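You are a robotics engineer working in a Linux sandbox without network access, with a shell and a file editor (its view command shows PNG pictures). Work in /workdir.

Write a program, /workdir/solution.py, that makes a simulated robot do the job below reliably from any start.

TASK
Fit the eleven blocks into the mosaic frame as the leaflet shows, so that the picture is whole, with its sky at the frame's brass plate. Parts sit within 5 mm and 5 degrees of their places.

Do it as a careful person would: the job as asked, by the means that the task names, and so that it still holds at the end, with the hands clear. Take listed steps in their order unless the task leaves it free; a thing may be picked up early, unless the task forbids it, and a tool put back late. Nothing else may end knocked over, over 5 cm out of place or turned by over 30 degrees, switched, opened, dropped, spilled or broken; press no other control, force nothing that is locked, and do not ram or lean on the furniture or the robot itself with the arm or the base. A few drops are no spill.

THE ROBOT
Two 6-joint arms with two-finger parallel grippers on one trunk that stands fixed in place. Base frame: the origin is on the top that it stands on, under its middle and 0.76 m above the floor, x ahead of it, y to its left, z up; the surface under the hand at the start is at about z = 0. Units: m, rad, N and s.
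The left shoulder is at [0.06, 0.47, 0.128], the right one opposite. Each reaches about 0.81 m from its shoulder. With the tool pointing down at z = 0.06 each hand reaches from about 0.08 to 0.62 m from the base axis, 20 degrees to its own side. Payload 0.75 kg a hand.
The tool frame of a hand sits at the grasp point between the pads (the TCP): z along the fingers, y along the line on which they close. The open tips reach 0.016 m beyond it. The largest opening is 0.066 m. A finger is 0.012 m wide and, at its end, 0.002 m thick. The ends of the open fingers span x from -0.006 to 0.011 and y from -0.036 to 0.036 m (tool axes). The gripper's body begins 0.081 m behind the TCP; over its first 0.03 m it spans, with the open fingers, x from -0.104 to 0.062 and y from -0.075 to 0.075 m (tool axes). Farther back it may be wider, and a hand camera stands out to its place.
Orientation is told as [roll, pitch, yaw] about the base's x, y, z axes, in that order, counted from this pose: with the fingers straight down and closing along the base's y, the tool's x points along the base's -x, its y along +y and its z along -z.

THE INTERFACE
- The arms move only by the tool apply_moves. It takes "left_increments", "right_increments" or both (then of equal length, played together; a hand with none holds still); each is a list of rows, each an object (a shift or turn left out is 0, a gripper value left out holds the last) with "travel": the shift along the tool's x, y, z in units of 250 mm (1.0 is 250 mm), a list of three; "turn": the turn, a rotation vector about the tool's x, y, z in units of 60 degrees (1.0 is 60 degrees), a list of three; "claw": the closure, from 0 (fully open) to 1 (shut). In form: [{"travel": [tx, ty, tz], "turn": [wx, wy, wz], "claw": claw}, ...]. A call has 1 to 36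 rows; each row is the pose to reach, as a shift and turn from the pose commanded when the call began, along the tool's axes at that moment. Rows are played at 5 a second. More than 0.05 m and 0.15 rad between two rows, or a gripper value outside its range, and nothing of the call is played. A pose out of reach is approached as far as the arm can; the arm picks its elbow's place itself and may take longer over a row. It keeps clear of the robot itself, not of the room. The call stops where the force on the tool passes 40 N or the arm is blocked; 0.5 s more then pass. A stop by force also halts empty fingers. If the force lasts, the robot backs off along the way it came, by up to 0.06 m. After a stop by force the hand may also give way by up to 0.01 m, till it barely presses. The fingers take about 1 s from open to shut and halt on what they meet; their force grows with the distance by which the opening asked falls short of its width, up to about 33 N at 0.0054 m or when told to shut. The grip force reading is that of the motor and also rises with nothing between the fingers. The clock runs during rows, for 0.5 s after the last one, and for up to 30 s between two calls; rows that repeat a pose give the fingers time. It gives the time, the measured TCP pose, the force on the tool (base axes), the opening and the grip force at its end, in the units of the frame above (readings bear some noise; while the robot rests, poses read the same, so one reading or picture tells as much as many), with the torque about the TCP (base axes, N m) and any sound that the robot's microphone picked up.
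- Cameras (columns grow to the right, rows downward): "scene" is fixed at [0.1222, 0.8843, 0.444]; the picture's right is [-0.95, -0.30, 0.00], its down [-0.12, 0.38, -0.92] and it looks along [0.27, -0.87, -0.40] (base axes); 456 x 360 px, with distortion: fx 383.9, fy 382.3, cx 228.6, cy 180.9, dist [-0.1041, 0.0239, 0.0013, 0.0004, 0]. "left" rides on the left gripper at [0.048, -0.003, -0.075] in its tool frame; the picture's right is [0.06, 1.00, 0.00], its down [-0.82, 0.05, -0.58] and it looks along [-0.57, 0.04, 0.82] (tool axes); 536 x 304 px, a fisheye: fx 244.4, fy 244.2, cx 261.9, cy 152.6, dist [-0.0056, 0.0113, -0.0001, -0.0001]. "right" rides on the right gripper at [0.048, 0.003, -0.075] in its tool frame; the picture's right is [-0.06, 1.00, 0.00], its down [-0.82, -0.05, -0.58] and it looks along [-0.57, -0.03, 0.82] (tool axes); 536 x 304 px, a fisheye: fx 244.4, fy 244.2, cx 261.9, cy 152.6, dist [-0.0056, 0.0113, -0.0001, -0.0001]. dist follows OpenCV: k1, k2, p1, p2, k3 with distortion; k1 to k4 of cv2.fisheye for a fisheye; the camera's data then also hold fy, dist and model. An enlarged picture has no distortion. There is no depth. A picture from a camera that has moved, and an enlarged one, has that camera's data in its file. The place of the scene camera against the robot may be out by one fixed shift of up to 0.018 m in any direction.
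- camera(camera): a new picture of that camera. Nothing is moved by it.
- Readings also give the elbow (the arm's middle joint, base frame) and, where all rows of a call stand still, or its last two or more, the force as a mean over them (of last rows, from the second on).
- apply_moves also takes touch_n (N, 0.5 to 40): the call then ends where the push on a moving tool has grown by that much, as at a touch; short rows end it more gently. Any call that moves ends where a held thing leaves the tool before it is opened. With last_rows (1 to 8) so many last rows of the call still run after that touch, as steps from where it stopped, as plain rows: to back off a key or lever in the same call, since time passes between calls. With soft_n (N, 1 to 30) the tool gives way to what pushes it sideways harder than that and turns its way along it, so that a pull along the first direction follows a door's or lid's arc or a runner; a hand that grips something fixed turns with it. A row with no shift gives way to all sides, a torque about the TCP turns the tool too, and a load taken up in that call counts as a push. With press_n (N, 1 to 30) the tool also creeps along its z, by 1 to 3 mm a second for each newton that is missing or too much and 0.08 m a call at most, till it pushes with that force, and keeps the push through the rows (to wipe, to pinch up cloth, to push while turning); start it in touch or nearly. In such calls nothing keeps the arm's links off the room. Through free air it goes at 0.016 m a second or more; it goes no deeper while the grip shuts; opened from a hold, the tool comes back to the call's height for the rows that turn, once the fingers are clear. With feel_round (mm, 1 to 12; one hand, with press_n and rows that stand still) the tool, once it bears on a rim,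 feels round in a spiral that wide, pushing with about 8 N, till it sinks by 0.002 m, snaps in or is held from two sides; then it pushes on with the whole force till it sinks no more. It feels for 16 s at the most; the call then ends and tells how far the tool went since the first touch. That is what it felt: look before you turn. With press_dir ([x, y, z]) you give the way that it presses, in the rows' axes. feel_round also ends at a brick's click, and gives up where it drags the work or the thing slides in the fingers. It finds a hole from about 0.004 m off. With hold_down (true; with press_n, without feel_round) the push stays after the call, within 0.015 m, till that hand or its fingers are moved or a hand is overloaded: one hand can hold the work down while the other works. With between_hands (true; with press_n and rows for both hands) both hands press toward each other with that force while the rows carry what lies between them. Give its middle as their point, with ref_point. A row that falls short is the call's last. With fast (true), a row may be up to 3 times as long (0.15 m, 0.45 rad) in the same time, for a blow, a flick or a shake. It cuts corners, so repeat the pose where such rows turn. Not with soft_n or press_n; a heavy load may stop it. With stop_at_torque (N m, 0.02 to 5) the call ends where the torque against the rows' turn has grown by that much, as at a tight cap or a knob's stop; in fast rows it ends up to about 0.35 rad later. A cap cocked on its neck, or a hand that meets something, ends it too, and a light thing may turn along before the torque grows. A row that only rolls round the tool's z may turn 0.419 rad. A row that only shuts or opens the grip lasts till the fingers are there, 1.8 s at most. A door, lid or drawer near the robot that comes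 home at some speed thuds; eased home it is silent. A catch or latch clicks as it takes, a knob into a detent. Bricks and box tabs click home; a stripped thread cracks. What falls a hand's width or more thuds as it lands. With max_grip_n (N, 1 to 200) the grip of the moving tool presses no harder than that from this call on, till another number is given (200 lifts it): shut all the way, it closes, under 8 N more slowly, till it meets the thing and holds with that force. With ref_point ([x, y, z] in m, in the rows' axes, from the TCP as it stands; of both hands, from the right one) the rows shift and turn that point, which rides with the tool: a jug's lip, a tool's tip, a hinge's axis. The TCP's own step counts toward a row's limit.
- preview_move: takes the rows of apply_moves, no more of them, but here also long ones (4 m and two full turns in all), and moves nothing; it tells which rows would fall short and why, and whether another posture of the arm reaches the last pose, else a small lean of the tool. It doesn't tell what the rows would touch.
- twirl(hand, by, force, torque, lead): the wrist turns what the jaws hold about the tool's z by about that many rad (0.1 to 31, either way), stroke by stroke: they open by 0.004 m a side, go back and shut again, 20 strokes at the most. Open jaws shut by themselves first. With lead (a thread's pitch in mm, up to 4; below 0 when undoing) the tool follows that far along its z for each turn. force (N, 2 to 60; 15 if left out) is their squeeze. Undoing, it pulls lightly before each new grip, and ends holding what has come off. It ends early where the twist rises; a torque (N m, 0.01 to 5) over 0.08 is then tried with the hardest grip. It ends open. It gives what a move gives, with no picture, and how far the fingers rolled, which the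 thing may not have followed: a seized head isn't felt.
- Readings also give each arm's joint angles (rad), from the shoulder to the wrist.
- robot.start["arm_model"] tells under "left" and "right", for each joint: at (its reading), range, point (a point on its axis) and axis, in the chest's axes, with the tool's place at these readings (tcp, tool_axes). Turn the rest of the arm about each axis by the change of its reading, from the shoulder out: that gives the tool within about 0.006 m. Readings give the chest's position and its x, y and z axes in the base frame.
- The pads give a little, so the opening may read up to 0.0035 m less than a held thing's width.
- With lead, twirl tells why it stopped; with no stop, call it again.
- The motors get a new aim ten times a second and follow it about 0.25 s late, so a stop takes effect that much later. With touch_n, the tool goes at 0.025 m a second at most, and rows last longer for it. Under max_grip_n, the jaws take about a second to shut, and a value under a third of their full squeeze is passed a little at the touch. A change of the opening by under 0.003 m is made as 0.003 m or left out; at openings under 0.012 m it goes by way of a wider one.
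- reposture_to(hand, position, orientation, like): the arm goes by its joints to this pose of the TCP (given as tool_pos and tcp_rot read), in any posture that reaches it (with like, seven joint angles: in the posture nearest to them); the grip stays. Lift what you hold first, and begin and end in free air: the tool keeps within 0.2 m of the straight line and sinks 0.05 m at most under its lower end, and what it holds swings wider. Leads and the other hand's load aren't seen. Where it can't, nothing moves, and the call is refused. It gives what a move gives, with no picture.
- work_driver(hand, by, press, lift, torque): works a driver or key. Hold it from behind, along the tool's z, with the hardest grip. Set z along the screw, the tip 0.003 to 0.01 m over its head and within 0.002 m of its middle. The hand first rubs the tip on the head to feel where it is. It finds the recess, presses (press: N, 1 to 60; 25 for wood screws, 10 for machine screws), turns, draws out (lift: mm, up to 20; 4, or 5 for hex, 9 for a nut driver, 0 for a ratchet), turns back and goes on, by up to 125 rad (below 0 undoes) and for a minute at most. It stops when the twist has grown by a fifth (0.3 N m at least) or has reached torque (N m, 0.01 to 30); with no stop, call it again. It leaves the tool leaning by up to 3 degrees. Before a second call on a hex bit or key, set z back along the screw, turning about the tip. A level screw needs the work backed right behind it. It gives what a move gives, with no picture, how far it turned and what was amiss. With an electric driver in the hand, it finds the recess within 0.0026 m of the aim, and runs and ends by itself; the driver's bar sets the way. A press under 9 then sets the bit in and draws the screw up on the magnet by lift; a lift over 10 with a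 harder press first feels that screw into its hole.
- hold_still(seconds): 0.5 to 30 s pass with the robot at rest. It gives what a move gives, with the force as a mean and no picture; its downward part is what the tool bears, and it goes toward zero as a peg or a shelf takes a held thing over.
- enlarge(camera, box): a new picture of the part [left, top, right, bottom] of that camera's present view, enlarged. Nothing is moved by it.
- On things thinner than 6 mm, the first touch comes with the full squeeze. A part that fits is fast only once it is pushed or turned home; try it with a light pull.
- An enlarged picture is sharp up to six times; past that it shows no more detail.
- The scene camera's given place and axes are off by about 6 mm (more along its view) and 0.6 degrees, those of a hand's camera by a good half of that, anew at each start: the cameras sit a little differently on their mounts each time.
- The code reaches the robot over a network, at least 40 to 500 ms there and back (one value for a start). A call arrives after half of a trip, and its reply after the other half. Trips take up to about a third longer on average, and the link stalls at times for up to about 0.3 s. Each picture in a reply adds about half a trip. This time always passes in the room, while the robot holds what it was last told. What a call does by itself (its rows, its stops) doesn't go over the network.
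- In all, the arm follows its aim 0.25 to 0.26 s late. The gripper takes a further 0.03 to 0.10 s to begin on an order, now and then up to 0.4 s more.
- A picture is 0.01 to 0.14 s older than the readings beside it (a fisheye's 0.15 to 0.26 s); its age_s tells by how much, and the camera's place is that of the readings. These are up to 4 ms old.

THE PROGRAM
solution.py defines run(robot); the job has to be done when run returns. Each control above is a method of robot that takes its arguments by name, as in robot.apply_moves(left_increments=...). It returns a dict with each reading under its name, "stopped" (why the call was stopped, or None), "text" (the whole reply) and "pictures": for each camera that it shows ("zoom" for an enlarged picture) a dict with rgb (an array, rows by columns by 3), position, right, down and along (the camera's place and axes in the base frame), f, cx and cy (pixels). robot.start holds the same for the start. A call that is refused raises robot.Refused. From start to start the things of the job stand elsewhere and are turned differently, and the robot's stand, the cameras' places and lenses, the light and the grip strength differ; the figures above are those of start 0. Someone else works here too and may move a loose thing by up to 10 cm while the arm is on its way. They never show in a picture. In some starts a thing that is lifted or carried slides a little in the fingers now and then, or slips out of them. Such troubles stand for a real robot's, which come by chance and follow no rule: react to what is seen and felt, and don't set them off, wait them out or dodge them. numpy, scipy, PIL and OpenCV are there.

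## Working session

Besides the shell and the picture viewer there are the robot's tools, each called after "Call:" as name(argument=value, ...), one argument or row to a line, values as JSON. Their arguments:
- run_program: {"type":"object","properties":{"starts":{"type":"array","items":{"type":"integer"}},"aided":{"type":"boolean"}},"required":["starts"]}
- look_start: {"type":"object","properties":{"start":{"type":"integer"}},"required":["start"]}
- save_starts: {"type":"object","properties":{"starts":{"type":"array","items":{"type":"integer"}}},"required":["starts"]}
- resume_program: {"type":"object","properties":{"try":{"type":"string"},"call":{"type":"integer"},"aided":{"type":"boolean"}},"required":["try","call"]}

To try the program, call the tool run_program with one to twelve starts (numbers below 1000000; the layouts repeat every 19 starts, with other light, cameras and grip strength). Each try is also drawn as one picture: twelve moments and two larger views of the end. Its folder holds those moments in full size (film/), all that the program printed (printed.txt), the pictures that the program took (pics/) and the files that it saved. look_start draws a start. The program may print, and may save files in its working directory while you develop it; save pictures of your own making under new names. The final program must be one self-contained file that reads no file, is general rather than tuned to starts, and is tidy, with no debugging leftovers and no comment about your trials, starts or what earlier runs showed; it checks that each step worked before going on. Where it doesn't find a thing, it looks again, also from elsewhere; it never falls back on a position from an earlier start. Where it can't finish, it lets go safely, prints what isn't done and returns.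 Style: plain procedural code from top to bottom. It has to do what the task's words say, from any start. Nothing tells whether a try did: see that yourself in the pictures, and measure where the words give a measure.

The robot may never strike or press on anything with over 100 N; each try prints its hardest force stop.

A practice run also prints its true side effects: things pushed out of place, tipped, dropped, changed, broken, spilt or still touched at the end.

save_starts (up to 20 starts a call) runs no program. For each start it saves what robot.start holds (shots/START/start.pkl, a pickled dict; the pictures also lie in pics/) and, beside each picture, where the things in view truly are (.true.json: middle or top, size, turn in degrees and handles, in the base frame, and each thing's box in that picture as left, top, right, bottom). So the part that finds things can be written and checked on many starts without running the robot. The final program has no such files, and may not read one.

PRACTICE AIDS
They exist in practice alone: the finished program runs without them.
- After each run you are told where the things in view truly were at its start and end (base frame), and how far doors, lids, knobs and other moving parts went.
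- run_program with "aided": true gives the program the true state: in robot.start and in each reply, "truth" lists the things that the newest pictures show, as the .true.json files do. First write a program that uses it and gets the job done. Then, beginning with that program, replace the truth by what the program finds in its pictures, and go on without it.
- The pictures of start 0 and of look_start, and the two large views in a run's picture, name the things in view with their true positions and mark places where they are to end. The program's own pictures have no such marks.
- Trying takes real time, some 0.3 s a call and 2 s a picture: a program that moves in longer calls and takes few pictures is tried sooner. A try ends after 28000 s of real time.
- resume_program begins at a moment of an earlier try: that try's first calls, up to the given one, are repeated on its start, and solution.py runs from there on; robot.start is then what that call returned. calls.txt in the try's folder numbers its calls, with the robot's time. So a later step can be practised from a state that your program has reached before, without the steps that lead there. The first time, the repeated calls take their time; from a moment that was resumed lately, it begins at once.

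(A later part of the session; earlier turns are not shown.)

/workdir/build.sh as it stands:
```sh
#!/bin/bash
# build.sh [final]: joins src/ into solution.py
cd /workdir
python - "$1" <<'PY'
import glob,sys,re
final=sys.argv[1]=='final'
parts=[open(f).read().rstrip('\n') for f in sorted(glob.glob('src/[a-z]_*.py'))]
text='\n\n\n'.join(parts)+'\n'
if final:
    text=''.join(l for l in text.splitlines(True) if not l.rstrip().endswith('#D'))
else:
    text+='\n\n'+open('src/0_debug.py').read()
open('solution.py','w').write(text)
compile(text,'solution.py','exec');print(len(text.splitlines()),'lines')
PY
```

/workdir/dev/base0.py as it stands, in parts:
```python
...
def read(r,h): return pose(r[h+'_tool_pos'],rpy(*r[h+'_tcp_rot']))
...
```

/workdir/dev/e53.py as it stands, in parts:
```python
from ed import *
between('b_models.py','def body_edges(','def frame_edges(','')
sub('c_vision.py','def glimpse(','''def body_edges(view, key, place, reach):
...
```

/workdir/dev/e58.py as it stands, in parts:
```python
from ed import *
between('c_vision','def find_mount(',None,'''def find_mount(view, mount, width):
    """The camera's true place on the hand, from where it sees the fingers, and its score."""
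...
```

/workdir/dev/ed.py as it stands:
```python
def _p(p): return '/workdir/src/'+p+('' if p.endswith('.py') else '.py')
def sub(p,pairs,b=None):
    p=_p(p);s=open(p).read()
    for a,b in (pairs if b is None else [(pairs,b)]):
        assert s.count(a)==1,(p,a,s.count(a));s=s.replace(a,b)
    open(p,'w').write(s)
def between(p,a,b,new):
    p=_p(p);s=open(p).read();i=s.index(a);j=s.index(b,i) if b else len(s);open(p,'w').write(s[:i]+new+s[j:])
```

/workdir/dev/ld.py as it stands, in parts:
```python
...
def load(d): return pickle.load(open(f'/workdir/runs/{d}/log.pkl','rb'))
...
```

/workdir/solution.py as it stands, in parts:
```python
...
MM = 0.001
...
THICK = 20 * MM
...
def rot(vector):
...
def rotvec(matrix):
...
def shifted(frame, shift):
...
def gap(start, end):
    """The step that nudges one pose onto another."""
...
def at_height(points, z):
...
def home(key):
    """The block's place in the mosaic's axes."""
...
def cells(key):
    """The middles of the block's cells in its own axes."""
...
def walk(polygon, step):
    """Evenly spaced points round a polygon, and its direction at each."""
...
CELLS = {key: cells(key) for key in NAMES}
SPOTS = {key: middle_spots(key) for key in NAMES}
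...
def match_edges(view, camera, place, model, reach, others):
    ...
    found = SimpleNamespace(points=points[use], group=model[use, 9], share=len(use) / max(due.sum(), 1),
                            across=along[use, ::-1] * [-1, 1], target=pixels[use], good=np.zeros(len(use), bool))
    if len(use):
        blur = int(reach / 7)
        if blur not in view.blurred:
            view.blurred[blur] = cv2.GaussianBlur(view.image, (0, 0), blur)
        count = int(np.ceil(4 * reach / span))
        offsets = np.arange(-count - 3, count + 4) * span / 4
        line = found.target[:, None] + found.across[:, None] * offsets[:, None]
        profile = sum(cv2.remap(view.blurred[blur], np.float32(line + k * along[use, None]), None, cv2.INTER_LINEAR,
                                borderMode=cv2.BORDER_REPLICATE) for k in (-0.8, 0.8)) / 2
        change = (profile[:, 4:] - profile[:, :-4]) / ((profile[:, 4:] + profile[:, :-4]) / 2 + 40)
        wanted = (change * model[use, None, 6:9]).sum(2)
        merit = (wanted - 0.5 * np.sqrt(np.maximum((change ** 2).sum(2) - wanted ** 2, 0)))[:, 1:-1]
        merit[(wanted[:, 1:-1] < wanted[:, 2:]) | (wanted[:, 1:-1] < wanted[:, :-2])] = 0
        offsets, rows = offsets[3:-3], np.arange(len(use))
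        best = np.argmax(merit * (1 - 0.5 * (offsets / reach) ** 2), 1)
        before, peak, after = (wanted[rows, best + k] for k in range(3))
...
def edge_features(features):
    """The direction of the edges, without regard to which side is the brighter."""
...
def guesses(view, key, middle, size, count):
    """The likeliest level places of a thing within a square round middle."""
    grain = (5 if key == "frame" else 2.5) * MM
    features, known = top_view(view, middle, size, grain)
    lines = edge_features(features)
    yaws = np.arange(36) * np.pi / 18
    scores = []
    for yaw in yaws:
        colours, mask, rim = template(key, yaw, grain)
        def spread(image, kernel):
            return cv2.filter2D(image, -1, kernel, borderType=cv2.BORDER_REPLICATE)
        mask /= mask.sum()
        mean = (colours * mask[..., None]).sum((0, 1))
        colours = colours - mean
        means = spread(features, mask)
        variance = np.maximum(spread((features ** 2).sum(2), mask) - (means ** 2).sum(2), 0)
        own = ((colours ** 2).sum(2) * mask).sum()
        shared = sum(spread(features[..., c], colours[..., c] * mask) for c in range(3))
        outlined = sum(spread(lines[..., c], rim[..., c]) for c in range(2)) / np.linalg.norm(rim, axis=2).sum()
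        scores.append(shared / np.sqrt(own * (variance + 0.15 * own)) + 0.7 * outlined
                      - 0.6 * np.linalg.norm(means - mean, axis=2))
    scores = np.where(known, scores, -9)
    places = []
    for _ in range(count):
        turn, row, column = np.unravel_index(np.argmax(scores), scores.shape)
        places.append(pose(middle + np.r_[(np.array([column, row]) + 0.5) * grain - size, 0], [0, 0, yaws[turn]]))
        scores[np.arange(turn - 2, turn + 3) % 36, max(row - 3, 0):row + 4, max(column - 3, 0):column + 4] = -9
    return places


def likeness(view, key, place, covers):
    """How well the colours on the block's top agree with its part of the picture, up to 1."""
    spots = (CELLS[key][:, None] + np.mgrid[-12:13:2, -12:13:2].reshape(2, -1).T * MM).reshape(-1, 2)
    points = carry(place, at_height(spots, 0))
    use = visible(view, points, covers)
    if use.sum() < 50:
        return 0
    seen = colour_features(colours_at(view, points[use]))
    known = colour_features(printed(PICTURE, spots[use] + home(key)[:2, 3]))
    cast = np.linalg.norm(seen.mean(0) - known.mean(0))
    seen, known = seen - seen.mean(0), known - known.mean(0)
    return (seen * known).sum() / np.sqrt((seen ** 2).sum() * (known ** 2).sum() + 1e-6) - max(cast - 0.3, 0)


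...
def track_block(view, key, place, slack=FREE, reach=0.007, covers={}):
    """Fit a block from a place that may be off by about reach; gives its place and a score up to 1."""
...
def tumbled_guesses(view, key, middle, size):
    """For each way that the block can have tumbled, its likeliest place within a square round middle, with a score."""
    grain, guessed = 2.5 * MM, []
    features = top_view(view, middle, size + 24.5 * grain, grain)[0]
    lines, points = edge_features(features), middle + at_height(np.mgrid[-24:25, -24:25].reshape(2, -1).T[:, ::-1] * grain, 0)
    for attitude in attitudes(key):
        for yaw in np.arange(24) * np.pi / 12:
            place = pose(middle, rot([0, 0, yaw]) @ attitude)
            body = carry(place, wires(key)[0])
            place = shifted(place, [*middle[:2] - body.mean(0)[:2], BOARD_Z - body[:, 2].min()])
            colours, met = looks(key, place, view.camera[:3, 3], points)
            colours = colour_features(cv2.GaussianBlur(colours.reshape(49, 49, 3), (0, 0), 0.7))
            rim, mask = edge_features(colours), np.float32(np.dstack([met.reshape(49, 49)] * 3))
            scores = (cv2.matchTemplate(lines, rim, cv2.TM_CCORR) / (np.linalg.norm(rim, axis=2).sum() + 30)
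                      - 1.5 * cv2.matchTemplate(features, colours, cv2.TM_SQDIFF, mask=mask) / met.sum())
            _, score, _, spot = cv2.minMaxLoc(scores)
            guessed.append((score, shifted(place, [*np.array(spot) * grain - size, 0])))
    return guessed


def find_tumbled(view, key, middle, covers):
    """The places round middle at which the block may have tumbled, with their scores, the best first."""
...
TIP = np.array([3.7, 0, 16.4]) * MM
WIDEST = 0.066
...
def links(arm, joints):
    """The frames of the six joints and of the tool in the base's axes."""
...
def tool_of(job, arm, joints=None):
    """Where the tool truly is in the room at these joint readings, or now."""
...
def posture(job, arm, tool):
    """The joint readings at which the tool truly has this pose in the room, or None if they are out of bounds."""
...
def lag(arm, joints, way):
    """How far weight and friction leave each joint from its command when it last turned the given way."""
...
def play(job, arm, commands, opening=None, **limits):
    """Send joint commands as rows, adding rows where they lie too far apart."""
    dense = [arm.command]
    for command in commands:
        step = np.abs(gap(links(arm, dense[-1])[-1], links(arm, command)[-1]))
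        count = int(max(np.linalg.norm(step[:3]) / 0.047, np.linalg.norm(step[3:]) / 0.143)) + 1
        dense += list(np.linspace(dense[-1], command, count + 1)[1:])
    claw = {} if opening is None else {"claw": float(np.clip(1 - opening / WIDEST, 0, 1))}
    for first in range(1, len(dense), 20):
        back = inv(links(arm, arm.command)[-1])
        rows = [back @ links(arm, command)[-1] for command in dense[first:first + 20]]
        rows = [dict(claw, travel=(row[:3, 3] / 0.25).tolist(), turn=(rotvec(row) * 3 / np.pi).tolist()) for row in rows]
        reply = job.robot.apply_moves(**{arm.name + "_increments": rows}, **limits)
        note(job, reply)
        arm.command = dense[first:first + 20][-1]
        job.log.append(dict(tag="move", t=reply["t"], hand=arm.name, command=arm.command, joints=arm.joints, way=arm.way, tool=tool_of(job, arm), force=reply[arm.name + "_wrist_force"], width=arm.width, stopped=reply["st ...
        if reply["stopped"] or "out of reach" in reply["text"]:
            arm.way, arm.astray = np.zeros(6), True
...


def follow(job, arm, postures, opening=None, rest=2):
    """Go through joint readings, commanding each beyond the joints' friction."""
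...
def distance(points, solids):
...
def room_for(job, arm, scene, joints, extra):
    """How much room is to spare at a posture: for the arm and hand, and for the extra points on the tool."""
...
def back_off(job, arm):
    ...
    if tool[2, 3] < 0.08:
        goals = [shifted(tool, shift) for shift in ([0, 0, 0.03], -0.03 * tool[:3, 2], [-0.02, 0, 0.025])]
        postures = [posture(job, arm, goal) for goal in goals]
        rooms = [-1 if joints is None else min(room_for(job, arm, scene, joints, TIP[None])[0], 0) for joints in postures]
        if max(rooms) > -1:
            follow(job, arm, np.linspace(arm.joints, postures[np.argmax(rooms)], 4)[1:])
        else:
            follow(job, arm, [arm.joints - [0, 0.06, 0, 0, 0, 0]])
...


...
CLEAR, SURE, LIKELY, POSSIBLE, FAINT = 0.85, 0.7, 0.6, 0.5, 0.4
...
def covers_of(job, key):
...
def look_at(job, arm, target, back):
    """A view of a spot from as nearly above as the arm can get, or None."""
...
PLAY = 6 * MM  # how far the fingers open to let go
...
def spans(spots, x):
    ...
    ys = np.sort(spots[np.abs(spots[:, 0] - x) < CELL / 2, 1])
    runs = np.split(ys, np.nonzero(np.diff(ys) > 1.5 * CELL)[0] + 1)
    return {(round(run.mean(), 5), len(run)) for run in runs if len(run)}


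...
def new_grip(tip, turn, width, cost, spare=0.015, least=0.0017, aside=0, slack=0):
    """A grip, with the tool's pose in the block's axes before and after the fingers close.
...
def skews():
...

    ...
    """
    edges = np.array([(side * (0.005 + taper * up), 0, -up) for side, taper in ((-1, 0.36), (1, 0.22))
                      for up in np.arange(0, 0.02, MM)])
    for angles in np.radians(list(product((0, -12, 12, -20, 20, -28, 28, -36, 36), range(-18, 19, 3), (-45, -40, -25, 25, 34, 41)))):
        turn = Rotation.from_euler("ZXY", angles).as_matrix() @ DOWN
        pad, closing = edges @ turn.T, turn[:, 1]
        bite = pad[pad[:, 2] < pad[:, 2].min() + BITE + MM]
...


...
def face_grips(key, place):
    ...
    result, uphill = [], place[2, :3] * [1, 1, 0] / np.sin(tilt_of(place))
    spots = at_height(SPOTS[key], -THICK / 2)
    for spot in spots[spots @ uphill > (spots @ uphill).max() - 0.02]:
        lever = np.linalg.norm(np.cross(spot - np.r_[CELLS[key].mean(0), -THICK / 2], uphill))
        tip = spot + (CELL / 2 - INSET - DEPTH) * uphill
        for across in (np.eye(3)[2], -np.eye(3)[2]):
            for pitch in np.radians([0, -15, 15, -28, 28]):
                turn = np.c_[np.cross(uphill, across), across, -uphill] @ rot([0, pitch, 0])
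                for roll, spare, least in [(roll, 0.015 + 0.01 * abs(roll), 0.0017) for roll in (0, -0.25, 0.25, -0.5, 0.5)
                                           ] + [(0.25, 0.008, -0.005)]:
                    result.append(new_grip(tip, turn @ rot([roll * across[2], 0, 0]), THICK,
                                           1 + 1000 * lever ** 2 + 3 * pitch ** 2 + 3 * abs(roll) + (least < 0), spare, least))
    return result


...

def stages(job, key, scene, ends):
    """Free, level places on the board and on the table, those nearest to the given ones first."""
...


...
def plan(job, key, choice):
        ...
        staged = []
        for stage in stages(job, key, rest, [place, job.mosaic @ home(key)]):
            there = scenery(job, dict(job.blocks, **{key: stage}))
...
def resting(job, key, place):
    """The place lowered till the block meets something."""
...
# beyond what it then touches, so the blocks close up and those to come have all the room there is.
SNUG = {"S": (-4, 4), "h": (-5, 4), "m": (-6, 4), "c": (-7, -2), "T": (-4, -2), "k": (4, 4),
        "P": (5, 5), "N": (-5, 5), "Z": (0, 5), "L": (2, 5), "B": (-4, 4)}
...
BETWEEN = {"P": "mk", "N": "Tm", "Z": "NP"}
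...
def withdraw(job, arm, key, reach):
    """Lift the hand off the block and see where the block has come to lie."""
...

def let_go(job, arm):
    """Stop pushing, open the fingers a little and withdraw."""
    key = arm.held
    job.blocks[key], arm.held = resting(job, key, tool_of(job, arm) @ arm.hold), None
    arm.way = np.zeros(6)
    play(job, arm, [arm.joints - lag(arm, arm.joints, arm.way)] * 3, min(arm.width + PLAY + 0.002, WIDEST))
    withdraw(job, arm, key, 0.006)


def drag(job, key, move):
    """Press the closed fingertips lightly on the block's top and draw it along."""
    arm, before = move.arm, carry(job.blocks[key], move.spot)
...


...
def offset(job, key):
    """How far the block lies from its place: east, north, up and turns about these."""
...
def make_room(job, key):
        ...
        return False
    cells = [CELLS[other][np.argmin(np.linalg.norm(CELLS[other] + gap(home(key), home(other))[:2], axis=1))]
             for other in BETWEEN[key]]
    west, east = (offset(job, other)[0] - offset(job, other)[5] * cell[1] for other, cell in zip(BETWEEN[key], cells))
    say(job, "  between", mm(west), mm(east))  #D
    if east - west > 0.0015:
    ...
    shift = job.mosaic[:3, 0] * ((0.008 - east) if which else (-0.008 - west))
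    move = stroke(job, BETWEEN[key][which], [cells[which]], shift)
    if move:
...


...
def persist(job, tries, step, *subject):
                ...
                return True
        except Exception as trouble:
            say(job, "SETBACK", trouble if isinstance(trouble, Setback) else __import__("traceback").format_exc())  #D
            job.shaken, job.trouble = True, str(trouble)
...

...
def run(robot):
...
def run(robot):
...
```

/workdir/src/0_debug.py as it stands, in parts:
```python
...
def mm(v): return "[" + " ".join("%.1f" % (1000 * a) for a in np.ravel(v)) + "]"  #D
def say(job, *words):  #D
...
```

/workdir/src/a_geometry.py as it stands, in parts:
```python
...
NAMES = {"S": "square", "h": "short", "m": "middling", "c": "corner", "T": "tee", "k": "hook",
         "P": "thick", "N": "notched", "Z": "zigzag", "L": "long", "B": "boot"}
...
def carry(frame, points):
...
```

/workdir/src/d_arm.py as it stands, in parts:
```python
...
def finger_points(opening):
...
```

```bash
cd /workdir/dev; cat > t56.py <<'EOF'
from lib import *
import re
rows=[]
for d in sorted(glob.glob('../runs/04[67]_*')):
    d=os.path.basename(d);last={};L=load(d);S=open('../runs/%s/say.txt'%d).read().splitlines()
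    rises={int(l.split()[0]):float(l.split('[')[1][:-1]) for l in S if ' rise ' in l}
    prev=None
    for i,e in enumerate(L):
        if e['tag']!='view':continue
        T=e['truth'];sh=[]
        for k in ['frame']+e['seated']:
            t=T.get('mosaic frame' if k=='frame' else NAMES[k]+' mosaic block')
            if t:
                c=np.array(t['centre'][:2])
                if k in last: sh.append(c-last[k])
                last[k]=c
        if prev is not None and prev[1]['held'] and not e['held'] and sh:
            p=prev[1];mv=[m for m in L[prev[0]:i] if m['tag']=='move']
            r=[rises[c] for c in rises if p['call']-12<c<=p['call']]
            op=[j for j,m in enumerate(mv) if m['width']>p['width']+.003]
            if r and op and op[0]>0:
                m=mv[op[0]-1];low=carry(m['tool'],finger_points(m['width']))[:,2].min()
                rows.append((p['held'],np.hypot(*np.median(sh,0)),'%s %s w%.0f closing %s rise %.1f low %.1f drift %s tool %s'%(p['held'],d[-3:],p['width']*1000,'NS' if abs(m['tool'][0,1])>.7 else 'EW',r[-1],low*1000,mm(np.median(sh,0)),mm(mv[op[0]]['tool'][:2,3]-m['tool'][:2,3]))))
        prev=(i,e)
for k in 'Shmc':
    for r in sorted([r for r in rows if r[0]==k],key=lambda r:-r[1]): print(r[2])
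for r in rows:
    if r[0] not in 'Shmc' and r[1]>.0012: print(r[2])
EOF
python3 t56.py
```

```text
S 389 w54 closing NS rise 2.0 low 33.7 drift [2.0 2.0] tool [0.4 -1.1]
S 393 w54 closing NS rise 2.0 low 33.0 drift [2.0 2.0] tool [1.9 0.5]
S 396 w54 closing NS rise 2.0 low 31.8 drift [2.0 2.0] tool [-1.3 2.2]
S 425 w54 closing NS rise 2.0 low 32.1 drift [2.0 2.0] tool [1.2 0.6]
S 402 w54 closing NS rise 2.0 low 33.5 drift [1.0 2.0] tool [1.6 1.0]
S 382 w54 closing NS rise 2.0 low 33.2 drift [1.0 1.0] tool [0.4 0.6]
S 386 w54 closing EW rise 2.0 low 33.5 drift [1.0 1.0] tool [0.5 1.2]
S 388 w54 closing EW rise 2.0 low 31.6 drift [1.0 1.0] tool [1.1 1.6]
S 390 w54 closing NS rise 2.0 low 36.4 drift [1.0 1.0] tool [1.2 1.6]
S 391 w54 closing NS rise 2.0 low 32.8 drift [1.0 1.0] tool [0.1 0.2]
S 395 w54 closing EW rise 2.0 low 33.6 drift [1.0 1.0] tool [0.7 0.4]
S 397 w54 closing EW rise 2.0 low 33.5 drift [1.0 1.0] tool [0.5 1.0]
S 398 w54 closing EW rise 2.0 low 39.4 drift [1.0 1.0] tool [1.1 1.3]
S 384 w54 closing NS rise 2.0 low 32.4 drift [1.0 1.0] tool [-0.3 1.3]
S 385 w54 closing NS rise 2.0 low 31.7 drift [1.0 1.0] tool [-3.8 2.9]
S 387 w54 closing NS rise 2.0 low 31.1 drift [1.0 1.0] tool [-0.1 0.1]
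S 387 w54 closing NS rise 2.0 low 31.4 drift [1.0 1.0] tool [1.6 0.6]
S 400 w54 closing NS rise 2.0 low 36.1 drift [1.0 1.0] tool [0.1 -0.4]
S 406 w54 closing NS rise 2.0 low 32.4 drift [1.0 1.0] tool [-3.9 3.2]
S 392 w54 closing NS rise 2.0 low 32.6 drift [1.0 0.0] tool [0.9 0.5]
S 394 w54 closing NS rise 2.0 low 34.0 drift [1.0 0.0] tool [0.7 0.3]
S 381 w54 closing NS rise 2.0 low 32.4 drift [0.0 1.0] tool [1.1 0.1]
S 380 w54 closing NS rise 2.0 low 32.2 drift [0.0 0.0] tool [1.8 0.4]
h 390 w26 closing EW rise 10.5 low 40.2 drift [2.0 2.5] tool [4.5 -3.5]
h 383 w54 closing NS rise 2.0 low 32.4 drift [2.0 2.0] tool [2.7 -1.0]
h 393 w54 closing NS rise 2.0 low 31.9 drift [1.5 2.0] tool [0.6 1.1]
h 396 w54 closing NS rise 2.0 low 34.0 drift [2.0 1.5] tool [1.0 0.1]
h 387 w54 closing NS rise 2.0 low 31.7 drift [1.0 2.0] tool [-0.0 -0.1]
h 394 w54 closing NS rise 2.0 low 31.9 drift [1.5 1.5] tool [1.4 -0.3]
h 400 w54 closing NS rise 2.0 low 36.6 drift [1.0 1.5] tool [0.8 0.8]
h 388 w54 closing NS rise 2.0 low 33.2 drift [1.0 1.5] tool [1.2 0.8]
h 398 w26 closing EW rise 8.5 low 39.9 drift [0.5 1.5] tool [1.6 -2.9]
h 395 w54 closing NS rise 2.0 low 33.2 drift [1.0 1.0] tool [0.4 0.7]
h 387 w54 closing NS rise 2.0 low 32.3 drift [1.0 1.0] tool [1.8 0.1]
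h 425 w54 closing NS rise 2.0 low 31.6 drift [1.0 1.0] tool [0.8 0.9]
h 392 w54 closing NS rise 2.0 low 32.4 drift [0.5 1.0] tool [0.9 0.4]
h 397 w54 closing NS rise 2.0 low 33.3 drift [1.0 0.5] tool [0.3 0.3]
h 402 w54 closing NS rise 2.0 low 36.6 drift [1.0 0.5] tool [1.0 -0.2]
h 380 w54 closing NS rise 2.0 low 35.1 drift [0.5 1.0] tool [1.6 0.4]
h 389 w54 closing NS rise 2.0 low 31.5 drift [0.5 1.0] tool [0.8 0.5]
h 382 w54 closing NS rise 2.0 low 31.9 drift [0.5 0.5] tool [0.3 0.4]
h 384 w54 closing NS rise 2.0 low 31.3 drift [0.5 0.5] tool [0.8 1.2]
h 397 w26 closing EW rise 10.0 low 41.1 drift [0.5 0.5] tool [2.7 -3.6]
h 381 w54 closing NS rise 2.0 low 30.7 drift [0.5 0.0] tool [-0.7 0.8]
h 385 w54 closing NS rise 2.0 low 32.5 drift [0.5 0.0] tool [0.9 0.4]
h 386 w54 closing NS rise 2.0 low 31.4 drift [0.0 0.0] tool [1.3 0.7]
h 391 w54 closing NS rise 2.0 low 36.0 drift [0.0 0.0] tool [0.2 -0.3]
h 406 w54 closing NS rise 2.0 low 32.9 drift [0.0 0.0] tool [1.0 0.4]
m 388 w26 closing EW rise 7.5 low 39.7 drift [3.0 5.0] tool [1.7 -0.9]
m 391 w26 closing EW rise 4.5 low 40.3 drift [3.0 4.0] tool [1.8 -1.7]
m 396 w26 closing EW rise 2.0 low 33.1 drift [2.0 3.0] tool [0.1 -0.3]
m 390 w26 closing EW rise 7.0 low 36.4 drift [1.0 2.0] tool [-0.4 1.4]
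m 425 w26 closing EW rise 2.0 low 32.1 drift [1.0 2.0] tool [0.5 -0.1]
m 389 w26 closing EW rise 2.0 low 32.4 drift [1.0 1.0] tool [0.4 0.8]
m 402 w26 closing EW rise 2.0 low 32.7 drift [1.0 1.0] tool [0.1 0.1]
m 380 w26 closing EW rise 2.0 low 32.0 drift [1.0 0.0] tool [0.4 0.2]
m 386 w26 closing EW rise 8.0 low 38.0 drift [0.0 1.0] tool [4.3 -3.4]
m 395 w26 closing EW rise 9.5 low 41.6 drift [1.0 0.0] tool [0.1 1.1]
m 381 w26 closing EW rise 2.0 low 33.5 drift [0.0 0.0] tool [0.8 2.1]
m 382 w26 closing EW rise 2.0 low 33.1 drift [0.0 0.0] tool [1.4 0.8]
m 383 w26 closing EW rise 2.0 low 33.0 drift [0.0 0.0] tool [0.9 0.9]
m 384 w26 closing EW rise 2.0 low 33.6 drift [0.0 0.0] tool [0.3 0.5]
m 385 w26 closing EW rise 2.0 low 32.1 drift [0.0 0.0] tool [-0.1 -0.3]
m 387 w26 closing EW rise 2.0 low 31.7 drift [0.0 0.0] tool [0.7 1.2]
m 392 w26 closing EW rise 2.0 low 33.4 drift [0.0 0.0] tool [1.9 0.4]
m 393 w26 closing EW rise 2.0 low 35.1 drift [0.0 0.0] tool [-0.1 -0.4]
m 394 w26 closing EW rise 2.0 low 33.1 drift [0.0 0.0] tool [0.3 1.0]
m 395 w26 closing EW rise 2.0 low 31.8 drift [0.0 0.0] tool [1.1 1.1]
m 397 w26 closing EW rise 2.0 low 32.0 drift [0.0 0.0] tool [1.0 0.3]
m 398 w26 closing EW rise 9.0 low 41.1 drift [0.0 0.0] tool [1.8 0.1]
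m 406 w26 closing EW rise 2.0 low 31.8 drift [0.0 0.0] tool [0.5 1.1]
c 383 w54 closing EW rise 8.0 low 40.4 drift [2.0 4.0] tool [1.4 -1.3]
c 393 w54 closing EW rise 8.5 low 39.1 drift [1.0 3.0] tool [1.0 -0.9]
c 398 w54 closing NS rise 2.0 low 33.0 drift [0.5 0.0] tool [-0.7 1.2]
c 380 w54 closing NS rise 2.0 low 35.2 drift [0.0 0.0] tool [-0.3 0.1]
c 381 w26 closing NS rise 2.0 low 33.0 drift [0.0 0.0] tool [-1.3 0.9]
c 382 w54 closing NS rise 2.0 low 34.4 drift [0.0 0.0] tool [-1.0 1.9]
c 384 w26 closing NS rise 2.0 low 33.1 drift [0.0 0.0] tool [-1.3 1.9]
c 385 w26 closing NS rise 2.0 low 34.2 drift [0.0 0.0] tool [-0.3 1.3]
c 386 w26 closing NS rise 2.0 low 33.7 drift [0.0 0.0] tool [-0.7 1.3]
c 388 w54 closing NS rise 2.0 low 34.0 drift [0.0 0.0] tool [1.5 -0.6]
c 389 w54 closing NS rise 2.0 low 33.9 drift [0.0 0.0] tool [-0.6 2.5]
c 390 w54 closing NS rise 2.0 low 31.1 drift [0.0 0.0] tool [-1.0 1.2]
c 391 w54 closing NS rise 2.0 low 33.4 drift [0.0 0.0] tool [-1.9 2.2]
c 387 w26 closing NS rise 2.0 low 33.4 drift [0.0 0.0] tool [-0.5 1.3]
c 392 w54 closing NS rise 2.0 low 33.8 drift [0.0 0.0] tool [-1.4 1.1]
c 394 w54 closing NS rise 2.0 low 34.3 drift [0.0 0.0] tool [-2.0 0.4]
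c 395 w54 closing NS rise 2.0 low 33.7 drift [0.0 0.0] tool [-0.2 2.0]
c 396 w26 closing NS rise 2.0 low 34.3 drift [0.0 0.0] tool [-0.7 0.9]
c 397 w54 closing NS rise 2.0 low 33.1 drift [0.0 0.0] tool [-0.4 1.8]
c 402 w26 closing NS rise 2.0 low 34.6 drift [0.0 0.0] tool [-1.1 1.8]
c 406 w26 closing NS rise 2.0 low 34.2 drift [0.0 0.0] tool [-0.9 1.5]
c 425 w26 closing NS rise 2.0 low 32.9 drift [0.0 0.0] tool [-1.0 2.1]
B 390 w26 closing EW rise 12.0 low 40.4 drift [0.0 2.0] tool [3.4 -3.4]
k 391 w26 closing EW rise 2.0 low 34.4 drift [-1.0 -1.0] tool [0.7 0.9]
N 391 w26 closing EW rise 3.5 low 39.6 drift [0.0 2.5] tool [-0.5 -2.0]
k 392 w26 closing EW rise 2.0 low 36.1 drift [0.0 -1.5] tool [2.2 -1.5]
B 395 w26 closing EW rise 12.0 low 40.9 drift [1.0 1.0] tool [1.8 2.0]
N 402 w26 closing EW rise 9.5 low 39.9 drift [0.0 2.0] tool [-0.5 -1.9]
```

```bash
cd /workdir/dev; cat > e63.py <<'EOF'
from ed import *
sub('g_task','''SNUG = {"S": (-4, 4), "h": (-5, 4), "m": (-6, 4),''','''SNUG = {"S": (-3, 3), "h": (-4, 3), "m": (-5.5, 3.5),''')
between('g_task','''def let_go(job, arm):''','''def drag(''','''def let_go(job, arm):
    """Stop pushing, open the fingers a little and withdraw; over a neighbour's edge they open less, not to shove it."""
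    key, tool = arm.held, tool_of(job, arm)
    job.blocks[key], arm.held = resting(job, key, tool @ arm.hold), None
    deep = carry(tool, TIP)[2] < job.blocks[key][2, 3] - 0.003
    arm.way = np.zeros(6)
    play(job, arm, [arm.joints - lag(arm, arm.joints, arm.way)] * 3, min(arm.width + PLAY + 0.002 * deep, WIDEST))
    withdraw(job, arm, key, 0.006)


''')
EOF
python3 e63.py; cd ..; ./build.sh final; awk 'length>120{print FILENAME": "FNR": "length}' solution.py | wc -l; awk 'length>120{print FNR": "$0}' solution.py
cat > dev/lint.py <<'EOF'
import ast,collections
src=open('/workdir/solution.py').read();tree=ast.parse(src)
loads=collections.Counter(n.id for n in ast.walk(tree) if isinstance(n,ast.Name) and isinstance(n.ctx,ast.Load))
top=[]
for n in tree.body:
    if isinstance(n,(ast.FunctionDef,ast.ClassDef)): top.append(n.name)
    elif isinstance(n,ast.Assign): top+=[x.id for t in n.targets for x in ast.walk(t) if isinstance(x,ast.Name)]
    elif isinstance(n,(ast.Import,ast.ImportFrom)): top+=[a.asname or a.name for a in n.names]
print('unused top',[t for t in top if not loads[t]]);print('twice',[t for t,c in collections.Counter(top).items() if c>1])
import builtins
for f in tree.body:
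    if isinstance(f,ast.FunctionDef):
        st={n.id for n in ast.walk(f) if isinstance(n,ast.Name) and isinstance(n.ctx,ast.Store)}|{a.arg for g in ast.walk(f) if isinstance(g,(ast.FunctionDef,ast.Lambda)) for a in g.args.args+([g.args.vararg] if g.args.vararg else [])+([g.args.kwarg] if g.args.kwarg else [])}|{g.name for g in ast.walk(f) if isinstance(g,(ast.FunctionDef,ast.ExceptHandler)) and g is not f and g.name}
        ld={n.id for n in ast.walk(f) if isinstance(n,ast.Name) and isinstance(n.ctx,ast.Load)}
        un=st-ld-{'_'};sh=st&set(top);miss=ld-st-set(top)-set(dir(builtins))
        if un or sh or miss: print(f.name,'unused',un or '','shadows',sh or '','undefined',miss or '')
attrs=collections.Counter(n.attr for n in ast.walk(tree) if isinstance(n,ast.Attribute) and isinstance(n.ctx,ast.Load))
for n in ast.walk(tree):
    if isinstance(n,ast.Call) and getattr(n.func,'id','')=='SimpleNamespace':
        for k in n.keywords:
            if k.arg and not attrs[k.arg]: print('attr unused',k.arg)
EOF
python3 dev/lint.py
```

```text
2137 lines
20
347:     levels = ((16.5, (-1.3, 8.7), (0, 2)), (-30, (-18, 19), (3, 22)), (-50, (-24, 27), (4, 28)), (-68, (-26, 20), (6, 40)))
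666:     lines, points = edge_features(features), middle + at_height(np.mgrid[-24:25, -24:25].reshape(2, -1).T[:, ::-1] * grain, 0)
686:     found = [track_block(view, key, place, covers=covers) for _, place in sorted(guessed, key=lambda each: -each[0])[:24]]
786:     shoulder = np.arctan2(np.hypot(x, y), z) - np.arctan2(arm.fore * np.sin(elbow), arm.upper + arm.fore * np.cos(elbow))
860:         rows = [dict(claw, travel=(row[:3, 3] / 0.25).tolist(), turn=(rotvec(row) * 3 / np.pi).tolist()) for row in rows]
899:         arm.stuck = np.clip(more + 0.002 * np.sign(step), -0.005, 0.005) * (step * (arm.joints - before) < step ** 2 / 4)
1123:         rooms = [-1 if joints is None else min(room_for(job, arm, scene, joints, TIP[None])[0], 0) for joints in postures]
1218:     for x, y in ((-0.07, 0), (-0.12, 0), (-0.07, 0.06), (-0.07, -0.06), (0, 0), (-0.07, 0.13), (-0.07, -0.13), (-0.17, 0)):
1288:     """Look from all sides at a block that is not level; gives the likeliest place that the hints lead to, and its score."""
1290:     views = [look_at(job, arm, spot + [x, y, 0], 0.15) for x, y in ((-0.01, 0), (-0.04, 0.12), (-0.14, 0), (-0.04, -0.12))]
1306:         hints += [hint for hint, mark in find_tumbled(view, key, middle - [0.02, 0, 0], covers_of(job, key)) if mark > LIKELY]
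1349:     """A block's place near the one noted, and its score; without its print, one view tells little of height and tilt."""
1484:     for angles in np.radians(list(product((0, -12, 12, -20, 20, -28, 28, -36, 36), range(-18, 19, 3), (-45, -40, -25, 25, 34, 41)))):
1508:             grip.draw = next((draw for draw in (0.04, 0.025, 0.012, 0) if distance(swung - [draw, 0, 0], solids) > 0.002), None)
1523:                 for roll, spare, least in [(roll, 0.015 + 0.01 * abs(roll), 0.0017) for roll in (0, -0.25, 0.25, -0.5, 0.5)
1526:                                            1 + 1000 * lever ** 2 + 3 * pitch ** 2 + 3 * abs(roll) + (least < 0), spare, least))
1606:     return sorted(places, key=lambda place: sum(np.linalg.norm(gap(end, place) * [1, 1, 1, 0, 0, 0.04]) for end in ends))
1719:     angles = np.arctan2(-place[1, 3] / 4, -0.04 - place[0, 3]) + 0.4 * np.array([0, 1, -1, 2, -2, 3, -3, 4, -4, 6, -6, 8])
1888:     """East, north and yaw at which the block best passes between its neighbours, its room there and the tightest way."""
1937:     east, north = np.where(inward, np.maximum((2.5 + min(attempt, 3) / 2) * MM, inward * [east, north]) * inward, [east, north])
unused top []
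twice []
match_edges unused  shadows {'line'} undefined 
likeness unused  shadows {'cast'} undefined 
spans unused  shadows {'run'} undefined 
skews unused  shadows {'edges'} undefined 
stages unused {'job'} shadows  undefined 
make_room unused  shadows {'cells'} undefined 
```

```bash
cd /workdir/dev; cat > e64.py <<'EOF'
from ed import *
sub('b_models','''    levels = ((16.5, (-1.3, 8.7), (0, 2)), (-30, (-18, 19), (3, 22)), (-50, (-24, 27), (4, 28)), (-68, (-26, 20), (6, 40)))
''','''    levels = ((16.5, (-1.3, 8.7), (0, 2)), (-30, (-18, 19), (3, 22)),
              (-50, (-24, 27), (4, 28)), (-68, (-26, 20), (6, 40)))
''')
sub('c_vision',[('''    lines, points = edge_features(features), middle + at_height(np.mgrid[-24:25, -24:25].reshape(2, -1).T[:, ::-1] * grain, 0)
''','''    lines = edge_features(features)
    points = middle + at_height(np.mgrid[-24:25, -24:25].reshape(2, -1).T[:, ::-1] * grain, 0)
'''),
('''    found = [track_block(view, key, place, covers=covers) for _, place in sorted(guessed, key=lambda each: -each[0])[:24]]
''','''    guessed.sort(key=score_of, reverse=True)
    found = [track_block(view, key, place, covers=covers) for place, _ in guessed[:24]]
'''),
('''guessed.append((score, shifted(place, [*np.array(spot) * grain - size, 0])))''','''guessed.append((shifted(place, [*np.array(spot) * grain - size, 0]), score))'''),
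('''        line = found.target[:, None] + found.across[:, None] * offsets[:, None]
        profile = sum(cv2.remap(view.blurred[blur], np.float32(line + k''','''        scan = found.target[:, None] + found.across[:, None] * offsets[:, None]
        profile = sum(cv2.remap(view.blurred[blur], np.float32(scan + k'''),
('''    cast = np.linalg.norm(seen.mean(0) - known.mean(0))''','''    tint = np.linalg.norm(seen.mean(0) - known.mean(0))'''),
('max(cast - 0.3, 0)','max(tint - 0.3, 0)'),
('''    """The likeliest level places of a thing within a square round middle."""
''','''    """The likeliest level places of a thing within a square round middle."""
    def spread(image, kernel):
        return cv2.filter2D(image, -1, kernel, borderType=cv2.BORDER_REPLICATE)

'''),
('''        def spread(image, kernel):
            return cv2.filter2D(image, -1, kernel, borderType=cv2.BORDER_REPLICATE)
        mask''','''        mask''')])
sub('d_arm',[('''    shoulder = np.arctan2(np.hypot(x, y), z) - np.arctan2(arm.fore * np.sin(elbow), arm.upper + arm.fore * np.cos(elbow))
''','''    inner = np.arctan2(arm.fore * np.sin(elbow), arm.upper + arm.fore * np.cos(elbow))
    shoulder = np.arctan2(np.hypot(x, y), z) - inner
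'''),
('''        rows = [back @ links(arm, command)[-1] for command in dense[first:first + 20]]
        rows = [dict(claw, travel=(row[:3, 3] / 0.25).tolist(), turn=(rotvec(row) * 3 / np.pi).tolist()) for row in rows]
''','''        tools = [back @ links(arm, command)[-1] for command in dense[first:first + 20]]
        rows = [dict(claw, travel=(tool[:3, 3] / 0.25).tolist(), turn=(rotvec(tool) * 3 / np.pi).tolist())
                for tool in tools]
'''),
('''        arm.stuck = np.clip(more + 0.002 * np.sign(step), -0.005, 0.005) * (step * (arm.joints - before) < step ** 2 / 4)
''','''        held_back = step * (arm.joints - before) < step ** 2 / 4
        arm.stuck = np.clip(more + 0.002 * np.sign(step), -0.005, 0.005) * held_back
'''),
('''        postures = [posture(job, arm, goal) for goal in goals]
        rooms = [-1 if joints is None else min(room_for(job, arm, scene, joints, TIP[None])[0], 0) for joints in postures]
        if max(rooms) > -1:
            follow(job, arm, np.linspace(arm.joints, postures[np.argmax(rooms)], 4)[1:])
''','''        postures = [joints for joints in (posture(job, arm, goal) for goal in goals) if joints is not None]
        if postures:
            best = max(postures, key=lambda joints: min(room_for(job, arm, scene, joints, TIP[None])[0], 0))
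            follow(job, arm, np.linspace(arm.joints, best, 4)[1:])
''')])
sub('e_look',[('''(-0.07, -0.06), (0, 0), (-0.07, 0.13), (-0.07, -0.13), (-0.17, 0)):''','''(-0.07, -0.06),
                 (0, 0), (-0.07, 0.13), (-0.07, -0.13), (-0.17, 0)):'''),
('''"""Look from all sides at a block that is not level; gives the likeliest place that the hints lead to, and its score."""''','''"""Look from all sides at a block that is not level; gives the best place that the hints lead to, and its score."""'''),
('''    views = [look_at(job, arm, spot + [x, y, 0], 0.15) for x, y in ((-0.01, 0), (-0.04, 0.12), (-0.14, 0), (-0.04, -0.12))]
''','''    views = [look_at(job, arm, spot + [x, y, 0], 0.15)
             for x, y in ((-0.01, 0), (-0.04, 0.12), (-0.14, 0), (-0.04, -0.12))]
'''),
('''        hints += [hint for hint, mark in find_tumbled(view, key, middle - [0.02, 0, 0], covers_of(job, key)) if mark > LIKELY]
''','''        tumbled = find_tumbled(view, key, middle - [0.02, 0, 0], covers_of(job, key))
        hints += [hint for hint, mark in tumbled if mark > LIKELY]
'''),
('''"""A block's place near the one noted, and its score; without its print, one view tells little of height and tilt."""''','''"""A block's place near the one noted, and its score; a view without its print tells little of height and tilt."""''')])
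sub('f_plan',[('''    return {(round(run.mean(), 5), len(run)) for run in runs if len(run)}''','''    return {(round(stretch.mean(), 5), len(stretch)) for stretch in stretches if len(stretch)}'''),
('''    runs = np.split(ys''','''    stretches = np.split(ys'''),
('''    edges = np.array([(side * (0.005 + taper * up), 0, -up) for side, taper in ((-1, 0.36), (1, 0.22))
                      for up in np.arange(0, 0.02, MM)])
    for angles in np.radians(list(product((0, -12, 12, -20, 20, -28, 28, -36, 36), range(-18, 19, 3), (-45, -40, -25, 25, 34, 41)))):
''','''    flanks = np.array([(side * (0.005 + taper * up), 0, -up) for side, taper in ((-1, 0.36), (1, 0.22))
                       for up in np.arange(0, 0.02, MM)])
    yaws, rolls, pitches = (0, -12, 12, -20, 20, -28, 28, -36, 36), range(-18, 19, 3), (-45, -40, -25, 25, 34, 41)
    for angles in np.radians(list(product(yaws, rolls, pitches))):
'''),
('pad, closing = edges @ turn.T','pad, closing = flanks @ turn.T'),
('''            grip.draw = next((draw for draw in (0.04, 0.025, 0.012, 0) if distance(swung - [draw, 0, 0], solids) > 0.002), None)
            result += [] if grip.draw is None else [grip]
''','''            draws = [draw for draw in (0.04, 0.025, 0.012, 0) if distance(swung - [draw, 0, 0], solids) > 0.002]
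            if draws:
                grip.draw = draws[0]
                result.append(grip)
'''),
('''    spots = at_height(SPOTS[key], -THICK / 2)
    for spot in spots[spots @''','''    spots = at_height(SPOTS[key], -THICK / 2)
    ways = [(roll, 0.015 + 0.01 * abs(roll), 0.0017) for roll in (0, -0.25, 0.25, -0.5, 0.5)] + [(0.25, 0.008, -0.005)]
    for spot in spots[spots @'''),
('''        for across in (np.eye(3)[2], -np.eye(3)[2]):
            for pitch in np.radians([0, -15, 15, -28, 28]):
                turn = np.c_[np.cross(uphill, across), across, -uphill] @ rot([0, pitch, 0])
                for roll, spare, least in [(roll, 0.015 + 0.01 * abs(roll), 0.0017) for roll in (0, -0.25, 0.25, -0.5, 0.5)
                                           ] + [(0.25, 0.008, -0.005)]:
                    result.append(new_grip(tip, turn @ rot([roll * across[2], 0, 0]), THICK,
                                           1 + 1000 * lever ** 2 + 3 * pitch ** 2 + 3 * abs(roll) + (least < 0), spare, least))
''','''        for side, pitch, (roll, spare, least) in product((1, -1), np.radians([0, -15, 15, -28, 28]), ways):
            across = np.array([0, 0, side])
            turn = np.c_[np.cross(uphill, across), across, -uphill] @ rot([0, pitch, 0]) @ rot([roll * side, 0, 0])
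            cost = 1 + 1000 * lever ** 2 + 3 * pitch ** 2 + 3 * abs(roll) + (least < 0)
            result.append(new_grip(tip, turn, THICK, cost, spare, least))
'''),
('def stages(job, key, scene, ends):','def stages(key, scene, ends):'),
('stages(job, key, rest,','stages(key, rest,'),
('''    return sorted(places, key=lambda place: sum(np.linalg.norm(gap(end, place) * [1, 1, 1, 0, 0, 0.04]) for end in ends))
''','''    weights = [1, 1, 1, 0, 0, 0.04]
    return sorted(places, key=lambda place: sum(np.linalg.norm(gap(end, place) * weights) for end in ends))
'''),
('''    angles = np.arctan2(-place[1, 3] / 4, -0.04 - place[0, 3]) + 0.4 * np.array([0, 1, -1, 2, -2, 3, -3, 4, -4, 6, -6, 8])
''','''    inward = np.arctan2(-place[1, 3] / 4, -0.04 - place[0, 3])
    angles = inward + 0.4 * np.array([0, 1, -1, 2, -2, 3, -3, 4, -4, 6, -6, 8])
''')])
sub('g_task',[('stages(job, key, scene,','stages(key, scene,'),
('''"""East, north and yaw at which the block best passes between its neighbours, its room there and the tightest way."""''','''"""East, north and yaw at which the block best passes its neighbours, its room there and the tightest way."""'''),
('''    east, north = np.where(inward, np.maximum((2.5 + min(attempt, 3) / 2) * MM, inward * [east, north]) * inward, [east, north])
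''','''    clear = np.maximum((2.5 + min(attempt, 3) / 2) * MM, inward * [east, north])
    east, north = np.where(inward, clear * inward, [east, north])
'''),
('''    cells = [CELLS[other][np.argmin(np.linalg.norm(CELLS[other] + gap(home(key), home(other))[:2], axis=1))]
             for other in BETWEEN[key]]
    west, east = (offset(job, other)[0] - offset(job, other)[5] * cell[1] for other, cell in zip(BETWEEN[key], cells))
''','''    spots = [CELLS[other][np.argmin(np.linalg.norm(CELLS[other] + gap(home(key), home(other))[:2], axis=1))]
             for other in BETWEEN[key]]
    west, east = (offset(job, other)[0] - offset(job, other)[5] * spot[1] for other, spot in zip(BETWEEN[key], spots))
'''),
('[cells[which]]','[spots[which]]'),
('''        except Exception as trouble:
''','''        except Exception as trouble:  # a setback, a refused call or a fit that broke down
''')])
EOF
python3 e64.py; cd ..; ./build.sh final; awk 'length>120{print FNR": "$0}' solution.py; python3 dev/lint.py; ./build.sh; cp -r src bak/049
```

```text
2152 lines
unused top ['run']
twice []
2216 lines
```

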